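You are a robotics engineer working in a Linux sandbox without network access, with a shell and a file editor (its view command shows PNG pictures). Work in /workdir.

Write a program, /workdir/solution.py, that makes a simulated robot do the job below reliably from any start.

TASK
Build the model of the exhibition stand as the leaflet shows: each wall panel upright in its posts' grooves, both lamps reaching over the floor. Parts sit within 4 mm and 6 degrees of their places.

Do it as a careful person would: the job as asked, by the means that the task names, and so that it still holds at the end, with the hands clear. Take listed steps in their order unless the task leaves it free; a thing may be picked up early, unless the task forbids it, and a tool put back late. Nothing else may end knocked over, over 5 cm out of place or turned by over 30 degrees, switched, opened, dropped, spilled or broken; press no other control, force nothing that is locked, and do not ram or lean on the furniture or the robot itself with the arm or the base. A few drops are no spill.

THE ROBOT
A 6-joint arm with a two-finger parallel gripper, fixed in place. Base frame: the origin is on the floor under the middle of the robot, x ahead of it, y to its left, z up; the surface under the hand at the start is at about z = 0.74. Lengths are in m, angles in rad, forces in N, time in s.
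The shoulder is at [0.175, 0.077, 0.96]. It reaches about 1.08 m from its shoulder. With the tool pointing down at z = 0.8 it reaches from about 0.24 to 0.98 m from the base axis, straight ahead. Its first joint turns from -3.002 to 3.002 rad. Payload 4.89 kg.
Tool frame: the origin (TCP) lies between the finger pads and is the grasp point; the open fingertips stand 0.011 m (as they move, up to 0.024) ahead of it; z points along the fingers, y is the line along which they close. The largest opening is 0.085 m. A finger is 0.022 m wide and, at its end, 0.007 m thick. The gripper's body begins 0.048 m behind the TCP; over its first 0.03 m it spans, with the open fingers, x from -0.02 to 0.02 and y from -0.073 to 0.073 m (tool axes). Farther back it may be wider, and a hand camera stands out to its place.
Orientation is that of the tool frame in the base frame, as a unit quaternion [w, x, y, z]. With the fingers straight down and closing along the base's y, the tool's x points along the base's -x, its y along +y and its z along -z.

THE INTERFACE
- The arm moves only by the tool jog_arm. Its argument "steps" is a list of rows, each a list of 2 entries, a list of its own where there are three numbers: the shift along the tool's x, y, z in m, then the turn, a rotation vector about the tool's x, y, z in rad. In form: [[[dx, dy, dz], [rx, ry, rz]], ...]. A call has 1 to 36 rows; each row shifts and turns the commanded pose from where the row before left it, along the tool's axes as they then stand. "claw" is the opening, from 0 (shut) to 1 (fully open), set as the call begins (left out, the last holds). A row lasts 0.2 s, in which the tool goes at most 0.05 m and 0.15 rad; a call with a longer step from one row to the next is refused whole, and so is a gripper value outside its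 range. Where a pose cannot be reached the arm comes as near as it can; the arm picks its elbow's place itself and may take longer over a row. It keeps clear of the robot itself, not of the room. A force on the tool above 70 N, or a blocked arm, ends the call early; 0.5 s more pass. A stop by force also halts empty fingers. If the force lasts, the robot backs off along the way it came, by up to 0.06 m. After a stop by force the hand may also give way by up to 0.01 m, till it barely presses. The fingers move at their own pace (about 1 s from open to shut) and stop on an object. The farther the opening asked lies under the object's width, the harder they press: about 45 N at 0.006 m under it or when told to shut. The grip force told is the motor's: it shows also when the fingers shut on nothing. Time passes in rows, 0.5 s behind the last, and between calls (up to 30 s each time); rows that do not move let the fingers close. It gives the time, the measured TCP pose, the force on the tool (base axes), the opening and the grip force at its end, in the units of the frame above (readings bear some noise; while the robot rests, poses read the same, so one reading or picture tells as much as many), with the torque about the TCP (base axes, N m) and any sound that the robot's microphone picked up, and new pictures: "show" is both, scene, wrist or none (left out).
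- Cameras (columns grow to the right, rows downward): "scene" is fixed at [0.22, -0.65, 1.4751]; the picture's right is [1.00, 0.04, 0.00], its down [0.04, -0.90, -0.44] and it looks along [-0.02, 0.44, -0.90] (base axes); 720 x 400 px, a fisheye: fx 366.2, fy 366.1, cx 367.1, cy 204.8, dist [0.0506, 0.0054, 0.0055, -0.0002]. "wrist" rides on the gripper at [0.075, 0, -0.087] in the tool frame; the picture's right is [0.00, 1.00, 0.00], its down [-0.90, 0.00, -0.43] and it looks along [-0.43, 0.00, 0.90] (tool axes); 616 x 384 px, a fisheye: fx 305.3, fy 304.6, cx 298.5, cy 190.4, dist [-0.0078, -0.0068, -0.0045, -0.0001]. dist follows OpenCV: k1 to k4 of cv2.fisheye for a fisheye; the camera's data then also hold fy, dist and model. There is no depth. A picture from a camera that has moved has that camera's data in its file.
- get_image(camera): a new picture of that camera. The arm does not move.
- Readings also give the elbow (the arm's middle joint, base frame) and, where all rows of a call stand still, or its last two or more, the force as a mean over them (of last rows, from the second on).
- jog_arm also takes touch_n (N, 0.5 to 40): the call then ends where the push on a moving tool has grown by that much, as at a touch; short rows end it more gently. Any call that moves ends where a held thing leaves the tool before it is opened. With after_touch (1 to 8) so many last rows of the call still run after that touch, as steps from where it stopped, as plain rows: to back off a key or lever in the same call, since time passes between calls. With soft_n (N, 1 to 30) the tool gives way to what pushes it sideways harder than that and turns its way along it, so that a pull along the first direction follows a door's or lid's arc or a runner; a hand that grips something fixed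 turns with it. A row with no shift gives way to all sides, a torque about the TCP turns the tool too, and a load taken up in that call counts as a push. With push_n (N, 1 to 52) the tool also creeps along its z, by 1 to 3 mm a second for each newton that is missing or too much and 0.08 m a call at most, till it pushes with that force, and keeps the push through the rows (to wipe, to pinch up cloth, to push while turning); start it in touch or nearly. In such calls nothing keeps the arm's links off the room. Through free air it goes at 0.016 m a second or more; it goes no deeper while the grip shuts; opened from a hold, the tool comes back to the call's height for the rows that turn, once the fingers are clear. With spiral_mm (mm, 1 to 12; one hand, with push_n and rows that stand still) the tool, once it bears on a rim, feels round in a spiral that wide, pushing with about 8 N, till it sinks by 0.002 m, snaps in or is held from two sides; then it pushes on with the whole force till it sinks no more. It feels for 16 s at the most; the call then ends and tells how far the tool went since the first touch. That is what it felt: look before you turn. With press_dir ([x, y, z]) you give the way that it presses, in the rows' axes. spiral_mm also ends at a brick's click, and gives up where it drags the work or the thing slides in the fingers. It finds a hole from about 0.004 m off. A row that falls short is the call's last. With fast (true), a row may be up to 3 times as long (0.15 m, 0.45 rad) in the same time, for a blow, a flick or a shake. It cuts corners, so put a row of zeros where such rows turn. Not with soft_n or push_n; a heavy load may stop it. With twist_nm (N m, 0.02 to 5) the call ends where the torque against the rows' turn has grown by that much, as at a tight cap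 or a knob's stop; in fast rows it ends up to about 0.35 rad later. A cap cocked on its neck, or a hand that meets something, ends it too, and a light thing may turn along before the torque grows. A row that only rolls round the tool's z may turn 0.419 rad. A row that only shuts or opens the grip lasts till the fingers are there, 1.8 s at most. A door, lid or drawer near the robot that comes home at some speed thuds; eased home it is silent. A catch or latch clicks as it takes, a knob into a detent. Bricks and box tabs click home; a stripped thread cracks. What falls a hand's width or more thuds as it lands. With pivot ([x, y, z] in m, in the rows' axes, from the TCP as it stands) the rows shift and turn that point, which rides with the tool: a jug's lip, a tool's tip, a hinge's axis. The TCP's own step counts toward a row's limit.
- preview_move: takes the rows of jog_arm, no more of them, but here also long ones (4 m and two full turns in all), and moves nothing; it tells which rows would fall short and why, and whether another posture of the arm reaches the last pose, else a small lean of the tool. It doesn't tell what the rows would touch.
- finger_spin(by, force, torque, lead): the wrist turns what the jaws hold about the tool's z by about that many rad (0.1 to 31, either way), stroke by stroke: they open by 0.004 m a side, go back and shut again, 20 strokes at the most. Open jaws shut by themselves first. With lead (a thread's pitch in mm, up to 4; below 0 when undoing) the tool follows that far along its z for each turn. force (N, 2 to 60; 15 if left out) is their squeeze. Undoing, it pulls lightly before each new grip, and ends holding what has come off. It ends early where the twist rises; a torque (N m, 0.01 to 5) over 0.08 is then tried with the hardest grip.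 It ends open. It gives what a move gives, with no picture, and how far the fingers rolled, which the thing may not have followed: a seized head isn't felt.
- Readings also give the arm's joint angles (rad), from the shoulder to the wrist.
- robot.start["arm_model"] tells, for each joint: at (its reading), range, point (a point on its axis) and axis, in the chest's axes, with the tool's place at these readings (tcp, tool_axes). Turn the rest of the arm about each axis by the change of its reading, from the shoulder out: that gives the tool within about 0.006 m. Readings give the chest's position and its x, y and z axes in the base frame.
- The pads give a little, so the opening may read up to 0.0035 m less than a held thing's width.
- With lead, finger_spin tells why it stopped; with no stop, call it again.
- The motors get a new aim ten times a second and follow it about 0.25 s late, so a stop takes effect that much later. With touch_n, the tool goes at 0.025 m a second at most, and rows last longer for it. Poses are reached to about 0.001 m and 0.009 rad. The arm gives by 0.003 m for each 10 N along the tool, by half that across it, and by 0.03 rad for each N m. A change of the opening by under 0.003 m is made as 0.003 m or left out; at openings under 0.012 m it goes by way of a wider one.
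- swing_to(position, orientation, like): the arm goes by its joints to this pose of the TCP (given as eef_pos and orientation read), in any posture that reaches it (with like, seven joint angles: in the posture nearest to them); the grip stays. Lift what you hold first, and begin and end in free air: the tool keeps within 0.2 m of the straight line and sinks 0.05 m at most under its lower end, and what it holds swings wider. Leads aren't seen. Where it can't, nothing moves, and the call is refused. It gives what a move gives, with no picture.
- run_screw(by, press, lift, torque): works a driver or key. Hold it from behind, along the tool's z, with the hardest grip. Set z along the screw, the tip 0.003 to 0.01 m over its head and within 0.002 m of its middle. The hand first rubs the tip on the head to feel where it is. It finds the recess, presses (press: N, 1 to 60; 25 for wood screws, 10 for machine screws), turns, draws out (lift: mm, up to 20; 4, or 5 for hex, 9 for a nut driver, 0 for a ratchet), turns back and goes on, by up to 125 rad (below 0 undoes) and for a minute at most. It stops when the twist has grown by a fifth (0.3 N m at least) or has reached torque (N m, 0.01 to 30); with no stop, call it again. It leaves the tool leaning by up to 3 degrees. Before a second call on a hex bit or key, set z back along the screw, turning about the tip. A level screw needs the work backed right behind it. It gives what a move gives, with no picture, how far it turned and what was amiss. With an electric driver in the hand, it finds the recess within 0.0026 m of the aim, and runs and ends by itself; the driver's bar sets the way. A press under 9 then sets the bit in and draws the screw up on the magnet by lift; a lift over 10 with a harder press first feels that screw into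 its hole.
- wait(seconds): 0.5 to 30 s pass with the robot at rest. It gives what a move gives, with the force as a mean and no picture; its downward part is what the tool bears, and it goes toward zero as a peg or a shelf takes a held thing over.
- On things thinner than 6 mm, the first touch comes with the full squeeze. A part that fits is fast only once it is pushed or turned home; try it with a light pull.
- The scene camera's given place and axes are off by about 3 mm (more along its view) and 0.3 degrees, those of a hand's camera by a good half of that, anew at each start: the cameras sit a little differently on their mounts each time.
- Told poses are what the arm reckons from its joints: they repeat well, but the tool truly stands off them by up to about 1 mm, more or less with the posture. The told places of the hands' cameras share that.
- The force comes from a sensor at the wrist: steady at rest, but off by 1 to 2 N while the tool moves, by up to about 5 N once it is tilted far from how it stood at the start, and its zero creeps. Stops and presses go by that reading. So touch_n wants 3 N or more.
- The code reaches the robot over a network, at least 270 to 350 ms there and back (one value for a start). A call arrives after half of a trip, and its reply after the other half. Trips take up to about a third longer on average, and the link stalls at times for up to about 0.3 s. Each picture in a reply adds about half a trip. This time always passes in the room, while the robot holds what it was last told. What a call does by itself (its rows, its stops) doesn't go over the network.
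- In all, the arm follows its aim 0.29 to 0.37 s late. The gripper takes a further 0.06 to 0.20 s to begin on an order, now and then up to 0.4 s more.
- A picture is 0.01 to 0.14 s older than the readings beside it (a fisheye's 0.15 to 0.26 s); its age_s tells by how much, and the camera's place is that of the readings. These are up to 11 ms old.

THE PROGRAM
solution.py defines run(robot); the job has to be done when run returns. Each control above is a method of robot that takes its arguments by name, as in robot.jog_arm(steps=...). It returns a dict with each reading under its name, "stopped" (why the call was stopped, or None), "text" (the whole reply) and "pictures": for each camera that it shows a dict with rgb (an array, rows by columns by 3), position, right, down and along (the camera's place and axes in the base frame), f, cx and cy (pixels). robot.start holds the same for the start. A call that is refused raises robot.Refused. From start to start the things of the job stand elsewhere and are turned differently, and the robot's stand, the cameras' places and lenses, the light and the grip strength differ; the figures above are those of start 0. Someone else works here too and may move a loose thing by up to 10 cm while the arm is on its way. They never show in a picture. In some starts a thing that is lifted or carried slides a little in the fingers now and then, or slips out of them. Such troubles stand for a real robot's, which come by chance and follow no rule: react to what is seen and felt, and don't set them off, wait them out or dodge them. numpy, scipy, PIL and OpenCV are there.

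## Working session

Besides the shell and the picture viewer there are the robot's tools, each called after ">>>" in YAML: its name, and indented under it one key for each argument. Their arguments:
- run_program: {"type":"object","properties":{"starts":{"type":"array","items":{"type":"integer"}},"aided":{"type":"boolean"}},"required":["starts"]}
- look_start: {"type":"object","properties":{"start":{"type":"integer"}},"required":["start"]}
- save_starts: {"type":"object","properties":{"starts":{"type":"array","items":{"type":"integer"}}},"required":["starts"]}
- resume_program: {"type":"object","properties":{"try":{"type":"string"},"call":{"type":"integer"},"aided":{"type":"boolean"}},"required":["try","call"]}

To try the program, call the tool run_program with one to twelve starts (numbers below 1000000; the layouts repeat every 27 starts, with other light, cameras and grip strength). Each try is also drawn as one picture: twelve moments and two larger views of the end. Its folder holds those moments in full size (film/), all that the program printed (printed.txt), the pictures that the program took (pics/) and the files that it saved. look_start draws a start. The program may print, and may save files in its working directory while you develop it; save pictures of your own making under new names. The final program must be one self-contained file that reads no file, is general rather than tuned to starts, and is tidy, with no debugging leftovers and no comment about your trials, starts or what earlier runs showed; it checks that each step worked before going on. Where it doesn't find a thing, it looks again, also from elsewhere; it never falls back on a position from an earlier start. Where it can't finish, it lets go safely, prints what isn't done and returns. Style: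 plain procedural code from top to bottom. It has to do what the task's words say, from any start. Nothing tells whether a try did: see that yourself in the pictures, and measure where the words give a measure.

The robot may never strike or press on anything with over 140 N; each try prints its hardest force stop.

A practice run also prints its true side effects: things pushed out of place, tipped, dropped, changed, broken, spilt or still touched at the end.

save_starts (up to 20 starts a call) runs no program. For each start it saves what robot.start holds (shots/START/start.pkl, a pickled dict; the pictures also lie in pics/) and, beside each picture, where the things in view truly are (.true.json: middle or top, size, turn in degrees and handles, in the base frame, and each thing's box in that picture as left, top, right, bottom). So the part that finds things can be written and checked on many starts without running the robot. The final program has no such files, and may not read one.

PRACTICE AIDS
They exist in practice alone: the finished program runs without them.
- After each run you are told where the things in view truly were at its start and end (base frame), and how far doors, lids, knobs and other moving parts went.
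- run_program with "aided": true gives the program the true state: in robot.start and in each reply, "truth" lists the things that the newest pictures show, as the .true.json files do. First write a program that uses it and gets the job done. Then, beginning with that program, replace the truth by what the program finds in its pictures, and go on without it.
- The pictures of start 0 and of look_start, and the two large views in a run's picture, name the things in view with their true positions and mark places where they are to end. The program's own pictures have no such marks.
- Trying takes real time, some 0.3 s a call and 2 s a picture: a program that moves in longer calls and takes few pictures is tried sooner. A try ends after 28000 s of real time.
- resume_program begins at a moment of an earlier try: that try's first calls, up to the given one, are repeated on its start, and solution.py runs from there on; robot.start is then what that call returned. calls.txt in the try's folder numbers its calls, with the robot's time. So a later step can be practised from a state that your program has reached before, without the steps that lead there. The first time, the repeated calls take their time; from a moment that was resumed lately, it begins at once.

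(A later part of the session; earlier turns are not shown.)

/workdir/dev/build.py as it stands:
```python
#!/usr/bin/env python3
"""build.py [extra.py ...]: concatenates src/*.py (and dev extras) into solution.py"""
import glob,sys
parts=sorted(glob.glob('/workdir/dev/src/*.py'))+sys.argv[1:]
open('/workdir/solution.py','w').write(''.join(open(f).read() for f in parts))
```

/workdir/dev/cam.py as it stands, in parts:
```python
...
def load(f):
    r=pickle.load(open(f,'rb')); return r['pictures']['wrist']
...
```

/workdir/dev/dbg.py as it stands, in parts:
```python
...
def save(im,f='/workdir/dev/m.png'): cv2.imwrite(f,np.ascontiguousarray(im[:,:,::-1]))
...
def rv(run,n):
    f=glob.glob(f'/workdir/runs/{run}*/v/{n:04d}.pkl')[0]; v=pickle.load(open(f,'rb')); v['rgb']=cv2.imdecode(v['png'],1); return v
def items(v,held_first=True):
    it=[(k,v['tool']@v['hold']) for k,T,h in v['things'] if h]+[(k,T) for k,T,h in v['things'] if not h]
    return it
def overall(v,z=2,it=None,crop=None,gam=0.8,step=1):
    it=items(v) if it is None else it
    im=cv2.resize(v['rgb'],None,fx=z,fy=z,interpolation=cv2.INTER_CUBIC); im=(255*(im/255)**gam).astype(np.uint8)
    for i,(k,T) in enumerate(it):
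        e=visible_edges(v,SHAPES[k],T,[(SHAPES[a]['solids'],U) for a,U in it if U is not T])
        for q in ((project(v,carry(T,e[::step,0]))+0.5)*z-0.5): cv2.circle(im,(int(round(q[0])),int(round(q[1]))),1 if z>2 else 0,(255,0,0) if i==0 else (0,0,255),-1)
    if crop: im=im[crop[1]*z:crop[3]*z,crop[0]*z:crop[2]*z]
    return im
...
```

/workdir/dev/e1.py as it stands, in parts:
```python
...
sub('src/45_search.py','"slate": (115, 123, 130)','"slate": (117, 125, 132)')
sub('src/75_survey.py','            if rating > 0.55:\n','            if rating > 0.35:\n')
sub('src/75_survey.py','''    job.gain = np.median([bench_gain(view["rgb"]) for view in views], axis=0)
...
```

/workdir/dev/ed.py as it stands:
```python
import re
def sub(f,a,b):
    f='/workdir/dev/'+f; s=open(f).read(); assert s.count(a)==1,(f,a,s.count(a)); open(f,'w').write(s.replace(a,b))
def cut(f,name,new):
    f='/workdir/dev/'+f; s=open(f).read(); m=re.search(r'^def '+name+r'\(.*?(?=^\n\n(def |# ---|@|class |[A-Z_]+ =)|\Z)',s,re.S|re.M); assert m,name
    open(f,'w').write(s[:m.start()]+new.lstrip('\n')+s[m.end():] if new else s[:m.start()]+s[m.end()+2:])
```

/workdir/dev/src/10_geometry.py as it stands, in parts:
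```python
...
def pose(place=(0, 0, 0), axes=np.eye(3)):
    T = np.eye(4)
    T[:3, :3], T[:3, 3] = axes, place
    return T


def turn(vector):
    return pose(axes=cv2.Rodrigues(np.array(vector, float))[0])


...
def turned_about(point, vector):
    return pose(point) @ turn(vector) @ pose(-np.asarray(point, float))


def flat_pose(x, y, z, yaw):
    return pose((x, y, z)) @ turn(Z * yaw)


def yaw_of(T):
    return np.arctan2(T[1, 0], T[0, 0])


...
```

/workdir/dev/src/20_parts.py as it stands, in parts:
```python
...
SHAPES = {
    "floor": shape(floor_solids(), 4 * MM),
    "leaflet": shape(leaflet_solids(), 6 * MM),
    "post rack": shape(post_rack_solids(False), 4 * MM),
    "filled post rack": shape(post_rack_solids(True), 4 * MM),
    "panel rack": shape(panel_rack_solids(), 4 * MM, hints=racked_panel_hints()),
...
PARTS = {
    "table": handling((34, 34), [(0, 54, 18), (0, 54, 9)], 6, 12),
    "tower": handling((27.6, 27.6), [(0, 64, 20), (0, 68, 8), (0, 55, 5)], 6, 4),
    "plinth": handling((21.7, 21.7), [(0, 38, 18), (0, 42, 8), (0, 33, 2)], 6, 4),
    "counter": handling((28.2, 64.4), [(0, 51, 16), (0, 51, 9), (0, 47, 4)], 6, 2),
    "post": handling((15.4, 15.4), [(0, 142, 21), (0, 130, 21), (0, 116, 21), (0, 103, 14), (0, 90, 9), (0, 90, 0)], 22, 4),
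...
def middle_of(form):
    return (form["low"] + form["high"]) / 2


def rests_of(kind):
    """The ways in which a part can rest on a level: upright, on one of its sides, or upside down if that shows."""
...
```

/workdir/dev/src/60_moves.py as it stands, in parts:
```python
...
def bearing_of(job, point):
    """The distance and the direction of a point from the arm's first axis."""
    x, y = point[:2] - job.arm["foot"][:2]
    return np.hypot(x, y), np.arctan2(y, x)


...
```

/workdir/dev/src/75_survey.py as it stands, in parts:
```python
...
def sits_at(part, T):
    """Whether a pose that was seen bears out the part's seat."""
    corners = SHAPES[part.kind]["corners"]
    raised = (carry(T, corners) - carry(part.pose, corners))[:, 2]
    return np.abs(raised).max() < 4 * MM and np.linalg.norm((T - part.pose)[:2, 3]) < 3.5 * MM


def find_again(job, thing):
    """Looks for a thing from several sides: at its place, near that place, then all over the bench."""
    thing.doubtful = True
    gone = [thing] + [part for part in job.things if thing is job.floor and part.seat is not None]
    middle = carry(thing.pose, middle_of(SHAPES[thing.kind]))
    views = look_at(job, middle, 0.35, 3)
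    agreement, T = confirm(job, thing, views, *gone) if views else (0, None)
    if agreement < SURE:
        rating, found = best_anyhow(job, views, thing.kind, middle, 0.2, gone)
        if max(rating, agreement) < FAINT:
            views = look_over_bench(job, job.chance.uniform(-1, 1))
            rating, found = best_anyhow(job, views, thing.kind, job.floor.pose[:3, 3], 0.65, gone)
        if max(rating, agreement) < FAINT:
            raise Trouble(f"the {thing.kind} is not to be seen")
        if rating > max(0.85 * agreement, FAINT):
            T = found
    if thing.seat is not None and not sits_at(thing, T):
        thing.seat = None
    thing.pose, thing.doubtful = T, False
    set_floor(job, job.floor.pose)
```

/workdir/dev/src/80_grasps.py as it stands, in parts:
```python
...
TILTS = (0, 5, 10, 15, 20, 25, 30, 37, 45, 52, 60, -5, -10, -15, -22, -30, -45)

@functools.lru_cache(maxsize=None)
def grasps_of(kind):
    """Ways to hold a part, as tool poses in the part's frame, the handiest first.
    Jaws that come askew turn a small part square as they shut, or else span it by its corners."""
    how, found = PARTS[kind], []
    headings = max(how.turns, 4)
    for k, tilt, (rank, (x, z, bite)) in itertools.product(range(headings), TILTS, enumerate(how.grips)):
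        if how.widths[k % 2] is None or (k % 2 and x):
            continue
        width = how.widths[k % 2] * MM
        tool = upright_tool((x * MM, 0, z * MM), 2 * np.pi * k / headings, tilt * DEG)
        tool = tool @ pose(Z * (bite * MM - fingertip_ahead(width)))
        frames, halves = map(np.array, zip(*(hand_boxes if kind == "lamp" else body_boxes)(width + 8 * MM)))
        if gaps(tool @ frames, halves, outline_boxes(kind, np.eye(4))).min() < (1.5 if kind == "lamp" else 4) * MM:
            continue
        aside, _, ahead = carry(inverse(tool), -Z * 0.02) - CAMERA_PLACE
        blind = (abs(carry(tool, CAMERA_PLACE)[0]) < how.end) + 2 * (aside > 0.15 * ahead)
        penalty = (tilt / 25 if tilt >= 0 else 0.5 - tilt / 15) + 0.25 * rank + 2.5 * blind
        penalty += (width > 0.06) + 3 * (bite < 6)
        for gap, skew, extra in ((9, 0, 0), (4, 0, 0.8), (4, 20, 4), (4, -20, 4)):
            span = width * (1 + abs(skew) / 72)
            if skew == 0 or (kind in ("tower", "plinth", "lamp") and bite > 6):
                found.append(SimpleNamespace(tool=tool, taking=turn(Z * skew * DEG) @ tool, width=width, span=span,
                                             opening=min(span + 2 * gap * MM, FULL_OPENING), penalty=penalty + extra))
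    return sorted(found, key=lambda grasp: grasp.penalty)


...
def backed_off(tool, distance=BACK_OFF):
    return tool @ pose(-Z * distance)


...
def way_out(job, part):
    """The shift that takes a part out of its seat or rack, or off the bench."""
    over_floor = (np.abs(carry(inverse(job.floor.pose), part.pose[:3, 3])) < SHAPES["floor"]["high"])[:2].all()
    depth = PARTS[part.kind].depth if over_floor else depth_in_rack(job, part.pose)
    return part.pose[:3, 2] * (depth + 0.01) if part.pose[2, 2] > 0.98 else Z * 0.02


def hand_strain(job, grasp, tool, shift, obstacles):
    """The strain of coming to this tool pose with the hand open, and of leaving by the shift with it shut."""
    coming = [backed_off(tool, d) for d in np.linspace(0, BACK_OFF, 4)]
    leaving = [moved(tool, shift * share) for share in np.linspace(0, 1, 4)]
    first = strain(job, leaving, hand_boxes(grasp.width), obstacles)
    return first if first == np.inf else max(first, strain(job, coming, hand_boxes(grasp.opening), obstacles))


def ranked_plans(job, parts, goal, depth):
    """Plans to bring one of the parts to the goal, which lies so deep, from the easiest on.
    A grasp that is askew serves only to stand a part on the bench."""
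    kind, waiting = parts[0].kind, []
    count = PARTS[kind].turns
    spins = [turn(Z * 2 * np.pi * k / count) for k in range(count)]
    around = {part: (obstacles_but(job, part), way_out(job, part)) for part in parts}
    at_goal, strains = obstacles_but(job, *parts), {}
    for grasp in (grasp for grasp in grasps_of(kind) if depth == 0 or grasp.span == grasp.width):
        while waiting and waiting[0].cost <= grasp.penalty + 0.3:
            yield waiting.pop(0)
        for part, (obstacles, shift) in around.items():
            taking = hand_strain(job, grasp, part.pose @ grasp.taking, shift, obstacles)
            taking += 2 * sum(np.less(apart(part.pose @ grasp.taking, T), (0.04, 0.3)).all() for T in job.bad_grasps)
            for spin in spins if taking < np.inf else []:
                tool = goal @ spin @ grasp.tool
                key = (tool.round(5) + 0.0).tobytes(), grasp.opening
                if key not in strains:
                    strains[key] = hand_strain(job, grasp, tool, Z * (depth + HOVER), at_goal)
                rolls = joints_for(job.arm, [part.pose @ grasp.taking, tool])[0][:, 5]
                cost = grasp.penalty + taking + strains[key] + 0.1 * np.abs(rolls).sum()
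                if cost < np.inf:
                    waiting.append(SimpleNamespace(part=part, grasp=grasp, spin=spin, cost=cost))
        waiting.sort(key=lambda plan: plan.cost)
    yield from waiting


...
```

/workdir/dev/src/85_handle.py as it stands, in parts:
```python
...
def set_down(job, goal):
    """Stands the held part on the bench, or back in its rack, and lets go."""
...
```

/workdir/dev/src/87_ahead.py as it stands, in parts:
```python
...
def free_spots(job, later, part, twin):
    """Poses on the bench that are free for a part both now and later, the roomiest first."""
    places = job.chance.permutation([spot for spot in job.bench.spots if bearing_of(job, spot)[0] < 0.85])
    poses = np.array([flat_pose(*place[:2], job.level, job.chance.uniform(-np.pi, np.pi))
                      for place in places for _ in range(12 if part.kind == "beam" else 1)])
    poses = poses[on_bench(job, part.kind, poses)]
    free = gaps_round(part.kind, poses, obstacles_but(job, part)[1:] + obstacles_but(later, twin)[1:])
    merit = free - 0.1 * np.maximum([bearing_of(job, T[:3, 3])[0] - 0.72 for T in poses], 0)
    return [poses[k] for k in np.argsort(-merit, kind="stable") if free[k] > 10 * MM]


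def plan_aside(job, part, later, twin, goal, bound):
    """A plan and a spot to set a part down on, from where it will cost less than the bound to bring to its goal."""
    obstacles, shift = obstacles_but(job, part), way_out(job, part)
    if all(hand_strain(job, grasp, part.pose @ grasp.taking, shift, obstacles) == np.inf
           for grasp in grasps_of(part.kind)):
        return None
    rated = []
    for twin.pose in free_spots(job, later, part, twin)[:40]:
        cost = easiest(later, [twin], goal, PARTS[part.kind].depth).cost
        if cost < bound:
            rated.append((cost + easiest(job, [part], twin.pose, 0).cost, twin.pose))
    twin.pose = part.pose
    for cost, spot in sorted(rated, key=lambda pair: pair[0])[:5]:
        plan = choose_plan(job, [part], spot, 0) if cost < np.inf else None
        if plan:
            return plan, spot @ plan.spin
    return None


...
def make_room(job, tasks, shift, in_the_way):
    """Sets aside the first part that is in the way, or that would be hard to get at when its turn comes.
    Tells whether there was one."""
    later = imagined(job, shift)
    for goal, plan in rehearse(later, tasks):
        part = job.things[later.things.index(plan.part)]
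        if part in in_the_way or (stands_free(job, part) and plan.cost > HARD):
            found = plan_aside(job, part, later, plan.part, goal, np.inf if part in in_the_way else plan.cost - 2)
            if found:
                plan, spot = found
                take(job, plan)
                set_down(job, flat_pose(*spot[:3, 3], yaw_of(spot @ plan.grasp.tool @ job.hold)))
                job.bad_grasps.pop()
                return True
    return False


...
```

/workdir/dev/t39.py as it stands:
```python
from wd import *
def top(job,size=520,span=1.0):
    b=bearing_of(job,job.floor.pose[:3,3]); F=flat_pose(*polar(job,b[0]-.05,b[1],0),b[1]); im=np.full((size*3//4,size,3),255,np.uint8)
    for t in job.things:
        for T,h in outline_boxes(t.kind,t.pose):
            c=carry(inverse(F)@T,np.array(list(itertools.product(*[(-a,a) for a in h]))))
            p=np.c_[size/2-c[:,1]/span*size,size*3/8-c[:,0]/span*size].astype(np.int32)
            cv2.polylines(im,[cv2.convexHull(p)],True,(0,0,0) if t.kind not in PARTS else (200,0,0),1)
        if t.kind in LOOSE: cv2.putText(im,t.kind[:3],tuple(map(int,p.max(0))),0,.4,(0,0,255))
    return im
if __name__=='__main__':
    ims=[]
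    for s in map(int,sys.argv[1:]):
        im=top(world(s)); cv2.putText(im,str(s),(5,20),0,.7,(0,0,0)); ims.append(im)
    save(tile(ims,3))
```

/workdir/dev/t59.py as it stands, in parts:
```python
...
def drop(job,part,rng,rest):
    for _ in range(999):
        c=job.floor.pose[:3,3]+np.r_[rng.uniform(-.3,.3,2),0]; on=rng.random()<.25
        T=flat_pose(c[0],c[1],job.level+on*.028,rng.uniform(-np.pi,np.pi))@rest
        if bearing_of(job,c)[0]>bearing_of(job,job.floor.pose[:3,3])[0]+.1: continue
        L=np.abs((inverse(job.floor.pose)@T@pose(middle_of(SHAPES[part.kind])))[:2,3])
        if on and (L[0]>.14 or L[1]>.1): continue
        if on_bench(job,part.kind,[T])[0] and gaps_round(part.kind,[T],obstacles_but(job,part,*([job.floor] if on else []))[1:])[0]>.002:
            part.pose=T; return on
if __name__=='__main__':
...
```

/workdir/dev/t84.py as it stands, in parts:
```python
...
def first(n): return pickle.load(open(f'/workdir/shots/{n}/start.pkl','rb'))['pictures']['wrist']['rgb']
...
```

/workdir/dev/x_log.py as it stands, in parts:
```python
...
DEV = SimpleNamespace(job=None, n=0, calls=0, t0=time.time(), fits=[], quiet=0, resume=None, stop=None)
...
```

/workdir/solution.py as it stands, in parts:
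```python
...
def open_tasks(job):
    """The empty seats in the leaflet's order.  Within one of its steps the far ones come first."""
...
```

```bash
cd /workdir/dev; export OMP_NUM_THREADS=1; cat > e4.py <<'E'
from ed import *
sub('src/80_grasps.py','''@functools.lru_cache(maxsize=None)
def grasps_of(kind):
    """Ways to hold a part, as tool poses in the part's frame, the handiest first.
    Jaws that come askew turn a small part square as they shut, or else span it by its corners."""
    how, found = PARTS[kind], []
    headings = max(how.turns, 4)
    for k, tilt, (rank, (x, z, bite)) in itertools.product(range(headings), TILTS, enumerate(how.grips)):
''','''def is_upright(T):
    return T[2, 2] > 0.98


@functools.lru_cache(maxsize=None)
def grasps_of(kind, fallen):
    """Ways to hold a part, as tool poses in the part's frame, the handiest first; a fallen one from all round.
    Jaws that come askew turn a small part square as they shut, or else span it by its corners."""
    how, found = PARTS[kind], []
    headings, tilts, grips = max(how.turns, 4), TILTS, how.grips
    if fallen:
        tilts = range(-180, 180, 15)
        grips = [(x, z, bite) for bite in (9, 5, 2) for x, z in dict.fromkeys(grip[:2] for grip in grips)]
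    for k, tilt, (rank, (x, z, bite)) in itertools.product(range(headings), tilts, enumerate(grips)):
''')
sub('src/80_grasps.py','''        penalty += (width > 0.06) + 3 * (bite < 6)
''','''        penalty = (penalty + (width > 0.06) + 3 * (bite < 6)) / (1 + fallen)
''')
sub('src/80_grasps.py','''            if skew == 0 or (kind in ("tower", "plinth", "lamp") and bite > 6):''','''            if skew == 0 or (kind in ("tower", "plinth", "lamp") and bite > 6 and not fallen):''')
sub('src/80_grasps.py','''    return part.pose[:3, 2] * (depth + 0.01) if part.pose[2, 2] > 0.98 else Z * 0.02''','''    return part.pose[:3, 2] * (depth + 0.01) if is_upright(part.pose) else Z * 0.02''')
sub('src/80_grasps.py','''    coming = [backed_off(tool, d)''','''    if tool[2, 2] > 0.1:
        return np.inf
    coming = [backed_off(tool, d)''')
sub('src/80_grasps.py','''    for grasp in (grasp for grasp in grasps_of(kind) if depth == 0 or grasp.span == grasp.width):
''','''    fallen = not any(is_upright(part.pose) for part in parts)
    for grasp in (grasp for grasp in grasps_of(kind, fallen) if depth == 0 or grasp.span == grasp.width):
''')
sub('src/80_grasps.py','''    spins = [turn(Z * 2 * np.pi * k / count) for k in range(count)]
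''','''    spins = [turn(Z * 2 * np.pi * k / count) for k in range(count if is_upright(goal) else 1)]
''')
sub('src/87_ahead.py','''    """Poses on the bench that are free for a part both now and later, the roomiest first."""
''','''    """Poses on the bench that are free for a part both now and later, the roomiest first.
    One that has fallen over may also be laid down another way."""
    rests = [np.eye(4)] if is_upright(part.pose) else rests_of(part.kind)
''')
sub('src/87_ahead.py','''job.chance.uniform(-np.pi, np.pi))
''','''job.chance.uniform(-np.pi, np.pi)) @ job.chance.choice(rests)
''')
sub('src/87_ahead.py','''           for grasp in grasps_of(part.kind)):''','''           for grasp in grasps_of(part.kind, not is_upright(part.pose))):''')
sub('src/87_ahead.py','''                set_down(job, flat_pose(*spot[:3, 3], yaw_of(spot @ plan.grasp.tool @ job.hold)))''','''                set_down(job, spot @ turn(Z * yaw_of(plan.grasp.tool @ job.hold)))''')
sub('src/75_survey.py','''    if thing.seat is not None and not sits_at(thing, T):''','''    if thing.kind == "post":
        flipped = T @ turned_about(middle_of(SHAPES["post"]), X * np.pi)
        T = max(T, flipped, key=lambda U: 2 * U[2, 2] + bearing_of(job, U[:3, 3])[0])
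    if thing.seat is not None and not sits_at(thing, T):''')
E
python3 e4.py; sed -i 's/            part.pose=T; return on/            if part.kind=="post": T=max(T,T @ turned_about(middle_of(SHAPES["post"]), X * np.pi),key=lambda U:bearing_of(job,U[:3,3])[0])\n            part.pose=T; return on/' t59.py; python3 -c "
from dbg import *
for k in PARTS: print(k,len(rests_of(k)),len(grasps_of(k,False)),len(grasps_of(k,True)),[(R[:3,:3].T@-Z).round(2) for R in rests_of(k)])"; (timeout 550 python3 t59.py 3 post:1 tower:1 tower:2 > o0.txt &  timeout 550 python3 t59.py 3 table:1 plinth:1 lamp:1 > o1.txt; wait); cat o0.txt o1.txt
```

```text
table 3 816 1664 [array([ 0.,  0., -1.]), array([-0.16,  0.99, -0.06]), array([ 0., -0.,  1.])]
tower 3 680 1544 [array([ 0.,  0., -1.]), array([ 0.,  1., -0.]), array([ 0., -0.,  1.])]
plinth 3 680 1728 [array([ 0.,  0., -1.]), array([ 0.,  1., -0.]), array([ 0., -0.,  1.])]
counter 4 408 1128 [array([ 0.,  0., -1.]), array([ 0.  ,  1.  , -0.04]), array([ 1.  , -0.  , -0.05]), array([ 0., -0.,  1.])]
post 2 736 2264 [array([ 0.,  0., -1.]), array([ 0.,  1., -0.])]
teal panel 3 212 744 [array([ 0.,  0., -1.]), array([ 0.,  1., -0.]), array([ 1., -0., -0.])]
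white panel 3 212 744 [array([ 0.,  0., -1.]), array([ 0.,  1., -0.]), array([ 1., -0., -0.])]
orange panel 3 212 744 [array([ 0.,  0., -1.]), array([ 0.,  1., -0.]), array([ 1., -0., -0.])]
purple panel 3 500 1180 [array([ 0.,  0., -1.]), array([ 0.,  1., -0.]), array([ 1., -0., -0.])]
lamp 5 372 1140 [array([ 0.,  0., -1.]), array([ 0.,  1., -0.]), array([ 1., -0., -0.]), array([-1., -0., -0.]), array([ 0., -0.,  1.])]
beam 3 360 968 [array([ 0.,  0., -1.]), array([ 0.,  1., -0.]), array([ 1., -0., -0.])]
0 post 1  ASIDE:post6.7 44 | 3 post 1  ASIDE:post6.7 39 | 6 post 1  ASIDE:post6.6 39 | 9 post 1  ASIDE:post6.7 38 | 12 post 1  ASIDE:post6.6 ASIDE:lamp5.3 51 | 15 post 1  ASIDE:post6.9 41 | 18 post 1  ASIDE:post8.1 44 | 21 post 1  ASIDE:post6.6 ASIDE:lamp9.0 51 | 
 post 1 8 8
0 tower 1  ASIDE:towe4.3 32 | 3 tower 1 F ASIDE:towe4.6 31 | 6 tower 1  tow3.8/-60 6 | 9 tower 1  tow3.8/-60 4 | 12 tower 1  ASIDE:lamp5.3 tow3.7/-60 17 | 15 tower 1 F tow3.8/-60 3 | 18 tower 1 F ASIDE:towe4.6 30 | 21 tower 1 F ASIDE:towe4.6 34 | 0 table 1  ASIDE:tabl6.4 tab3.3/-60 37 | 3 table 1 F ASIDE:post1.7 NO 22 | 6 table 1 F tab4.0/-60 6 | 9 table 1  tab3.3/-60 4 | 12 table 1  ASIDE:lamp5.3 tab4.1/-60 18 | 15 table 1 F tab3.3/-60 3 | 18 table 1  tab3.5/-60 4 | 21 table 1  ASIDE:tabl5.1 29 | 
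 table 1 7 8
0 plinth 1  ASIDE:plin5.5 40 | 3 plinth 1  NO 6 | 6 plinth 1  ASIDE:towe5.3 NO 17 | 9 plinth 1  ASIDE:plin9.9 pli4.9/-60 45 | 12 plinth 1  ASIDE:plin5.4 ASIDE:lamp5.3 pli4.9/-60 59 | 15 plinth 1  ASIDE:coun0.2 ASIDE:plin5.9 ASIDE:plin5.5 94 | 18 plinth 1  ASIDE:plin6.0 ASIDE:plin5.7 80 | 21 plinth 1 F ASIDE:plin5.7 39 | 
 plinth 1 6 8
0 lamp 1  ASIDE:beam4.0 NO 18 | 3 lamp 1  ASIDE:lamp6.8 22 | 
```

```bash
cd /workdir/dev; export OMP_NUM_THREADS=1; (timeout 570 python3 t59.py 5 counter:1 counter:2 counter:3 > o0.txt &  timeout 570 python3 t59.py 5 lamp:1 lamp:2 lamp:4 > o1.txt; wait); cat o0.txt o1.txt; ls /workdir/runs/027_start301/c; grep -n "=====" /workdir/runs/027_start301/log.txt | sed -n 9,14p; grep -c . /workdir/runs/027_start301/calls.txt; grep -v "get_image\|picture" /workdir/runs/027_start301/calls.txt | sed -n 200,206p
```

```text
0 counter 1  ASIDE:coun4.3 cou4.6/-30 34 | 5 counter 1 F ASIDE:coun5.2 25 | 10 counter 1 F cou4.0/-60 3 | 15 counter 1  ASIDE:post1.8 ASIDE:post1.8 ASIDE:lamp0.5 NO 42 | 20 counter 1 F cou4.3/-45 3 | 
 counter 1 4 5
0 counter 2  ASIDE:coun5.0 28 | 5 counter 2  ASIDE:coun7.4 25 | 10 counter 2  cou4.7/-60 3 | 15 counter 2  3 | 20 counter 2  3 | 
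 counter 2 5 5
0 counter 3  ASIDE:beam1.4 NO 74 | 5 counter 3  ASIDE:beam1.0 NO 81 | 10 counter 3  ASIDE:post1.8 NO 79 | 15 counter 3 F NO 23 | 20 counter 3  NO 25 | 
 counter 3 0 5
0 lamp 1  ASIDE:lamp8.5 35 | 5 lamp 1 F NO 3 | 10 lamp 1  ASIDE:lamp5.6 ASIDE:lamp6.0 52 | 15 lamp 1  ASIDE:lamp8.1 36 | 20 lamp 1  ASIDE:lamp6.3 33 | 
 lamp 1 4 5
0 lamp 2 F NO 4 | 5 lamp 2  ASIDE:beam1.0 NO 132 | 10 lamp 2  ASIDE:lamp7.8 21 | 15 lamp 2  ASIDE:lamp6.2 20 | 20 lamp 2  NO 3 | 
 lamp 2 2 5
0 lamp 4  ASIDE:lamp10.4 ASIDE:lamp5.0 49 | 5 lamp 4  ASIDE:lamp10.3 ASIDE:lamp6.9 51 | 10 lamp 4  ASIDE:lamp10.3 lam4.9/-30 37 | 15 lamp 4  ASIDE:lamp10.3 lam4.8/-30 34 | 20 lamp 4  ASIDE:lamp10.4 lam4.8/-30 34 | 
 lamp 4 5 5
0018.pkl
0044.pkl
0061.pkl
0076.pkl
0092.pkl
0118.pkl
0127.pkl
0130.pkl
0148.pkl
0167.pkl
0184.pkl
0203.pkl
99:[130] ===== ['post'] held None doubt [] 647 s
109:[148] ===== ['post'] held None doubt [] 718 s
119:[167] ===== ['post'] held None doubt [] 776 s
129:[184] ===== ['post'] held None doubt [] 829 s
139:[203] ===== ['post'] held None doubt [] 889 s
141:[203] ===== ['post'] held None doubt [] 890 s
204
200 601.9 s jog_arm
201 604.8 s jog_arm
202 606.6 s jog_arm
203 609.5 s jog_arm
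204 638.2 s jog_arm
```

```bash
cd /workdir/dev; cat > x_res.py <<'E'
DEV.resume='/workdir/runs/027_start301/c/0203.pkl'
DEV.stop=lambda job: open_tasks(job)[0][0]!='post' and not any(t.doubtful for t in job.things)
_restore=restore
def restore(robot,f):
    job=_restore(robot,f)
    for t in job.things:
        if not is_upright(t.pose): t.doubtful=True
    return job
E
python3 build.py x_log.py x_res.py; python3 -c "import ast;ast.parse(open('/workdir/solution.py').read())"
```

```text
(no output)
```

>>> resume_program:
  try: "027_start301"
  call: 203
  aided: true

```text
start 301: the program ran to its end; ended at 654 s after 3 calls; force stops 0; side effects: none; picture: runs/033_start301/film.png
truly, at the start (base frame, m): model floor middle [0.535, 0.572, 0.754], turned -43.0 degrees; grooved post middle [0.703, 0.379, 0.821], turned -45.0 degrees; grooved post middle [0.739, 0.343, 0.821], turned -45.0 degrees; grooved post middle [0.739, 0.414, 0.821], turned -45.0 degrees; grooved post middle [0.774, 0.379, 0.821], turned -45.0 degrees; grooved post middle [0.774, 0.449, 0.821], turned -45.0 degrees; grooved post middle [0.809, 0.414, 0.821], turned -45.0 degrees; white wall panel middle [0.242, 0.694, 0.804], turned -45.0 degrees; orange wall panel middle [0.284, 0.737, 0.804], turned -45.0 degrees; teal wall panel middle [0.326, 0.779, 0.804], turned -45.0 degrees; purple wall panel middle [0.366, 0.819, 0.804], turned -45.0 degrees; model counter middle [0.889, 0.26, 0.766], turned -101.0 degrees; model plinth middle [0.841, 0.617, 0.765], turned -96.0 degrees; model tower middle [0.848, 0.337, 0.778], turned -143.0 degrees; model table middle [0.682, 0.136, 0.769], turned 112.0 degrees; fascia beam middle [0.423, 0.448, 0.751], turned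 137.0 degrees
truly, at the end (base frame, m): model floor middle [0.535, 0.572, 0.754], turned -43.0 degrees; grooved post middle [0.698, 0.544, 0.823], turned 46.0 degrees; grooved post middle [0.371, 0.601, 0.823], turned 47.0 degrees; grooved post middle [0.565, 0.671, 0.823], turned -43.0 degrees; grooved post middle [0.631, 0.608, 0.823], turned -43.0 degrees; grooved post middle [0.498, 0.734, 0.823], turned -43.0 degrees; grooved post middle [0.869, 0.578, 0.748], turned -49.0 degrees; white wall panel middle [0.242, 0.694, 0.804], turned -45.0 degrees; orange wall panel middle [0.284, 0.737, 0.804], turned -45.0 degrees; teal wall panel middle [0.326, 0.779, 0.804], turned -45.0 degrees; purple wall panel middle [0.366, 0.819, 0.804], turned -45.0 degrees; model counter middle [0.554, 0.492, 0.788], turned 137.0 degrees; model plinth middle [0.493, 0.66, 0.787], turned -133.0 degrees; model tower middle [0.62, 0.539, 0.8], turned 136.0 degrees; model table middle [0.478, 0.578, 0.791], turned 146.0 degrees; fascia beam middle [0.423, 0.448, 0.751], turned 137.0 degrees
Trouble: there is no way to bring the post to its place.
Trouble: there is no way to bring the post to its place.
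Trouble: there is no way to bring the post to its place.
Trouble: there is no way to bring the post to its place.
Trouble: there is no way to bring the post to its place.
Not done: post, teal panel, white panel, orange panel, purple panel, lamp, lamp, beam.
```

```bash
cd /workdir/dev; export OMP_NUM_THREADS=1; cat /workdir/runs/033_start301/log.txt | head; cat > t85.py <<'E'
from dbg import *
import t39
v=rv('033_start301',1+203) if glob.glob('/workdir/runs/033_start301/v/0204.pkl') else pickle.load(open(sorted(glob.glob('/workdir/runs/033_start301/v/*.pkl'))[0],'rb'))
v['rgb']=cv2.imdecode(v['png'],1)
it=items(v); it=[x for x in it if not is_upright(x[1])]+[x for x in it if is_upright(x[1])]
save(overall(v,2,it))
E
python3 t85.py
```

```text
[203] ===== ['post'] held None doubt ['post'] 371 s
[205]   confirm post 2 0.52 [-0.46 -0.61 -1.55] [1.24 0.18 0.42]
[205]   best post 0.17 [652.5 761.5 740.2] yaw 9.1 tilt [-0. -0.]
[205]   best post 0.61 [922.7 522.1 747.4] yaw 44.0 tilt [-39.8  41.2]
[205]   best post 0.18 [673.1 738.2 770.5] yaw 79.2 tilt [ 0.1 -4.3]
[205]   best post 0.3 [885.1 733.4 775.1] yaw 138.5 tilt [-37.8 -43. ]
[205]   best post 0.41 [916.5 529.  746.8] yaw 49.6 tilt [-42.9  36.9]
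[205]   best post 0.39 [801.2 628.1 771.1] yaw -130.4 tilt [ 42.9 -36.9]
[205] ===== ['post'] held None doubt [] 402 s
[205]   TROUBLE in do_next there is no way to bring the post to its place
```

View /workdir/dev/m.png

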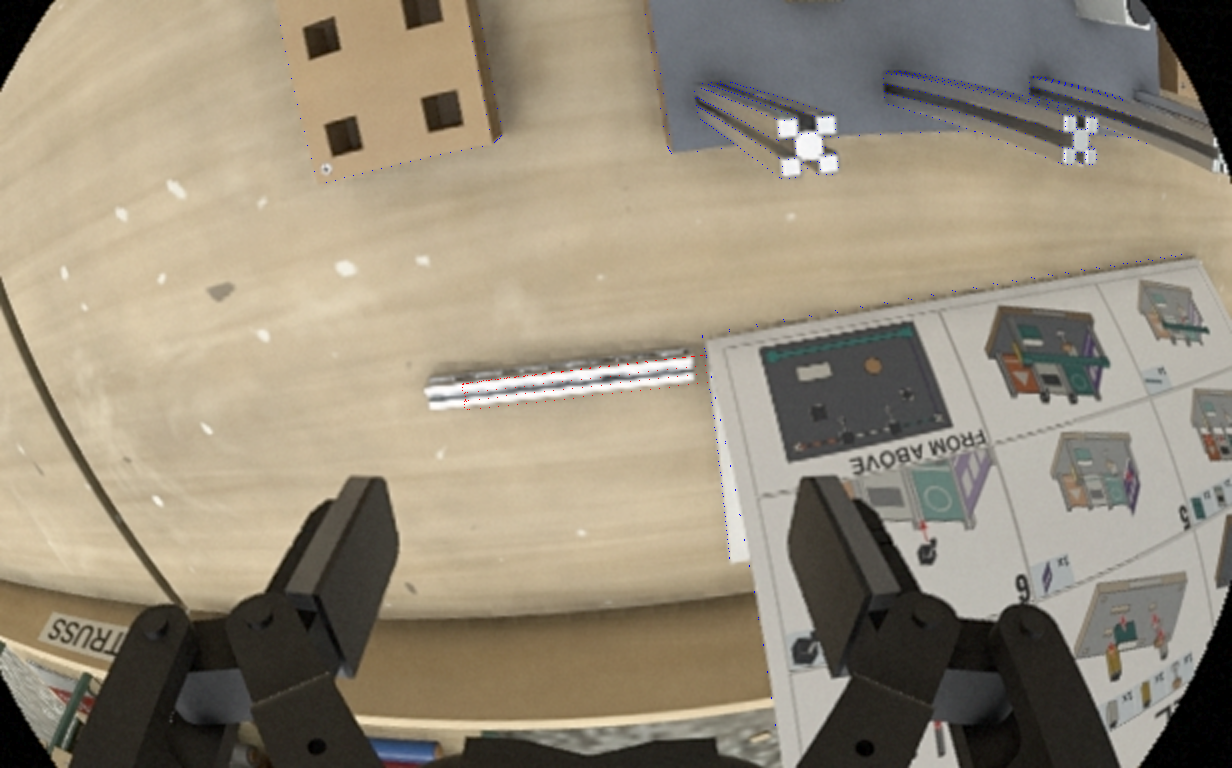

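```bash
cd /workdir/dev; python3 build.py x_log.py
```

```text
(no output)
```

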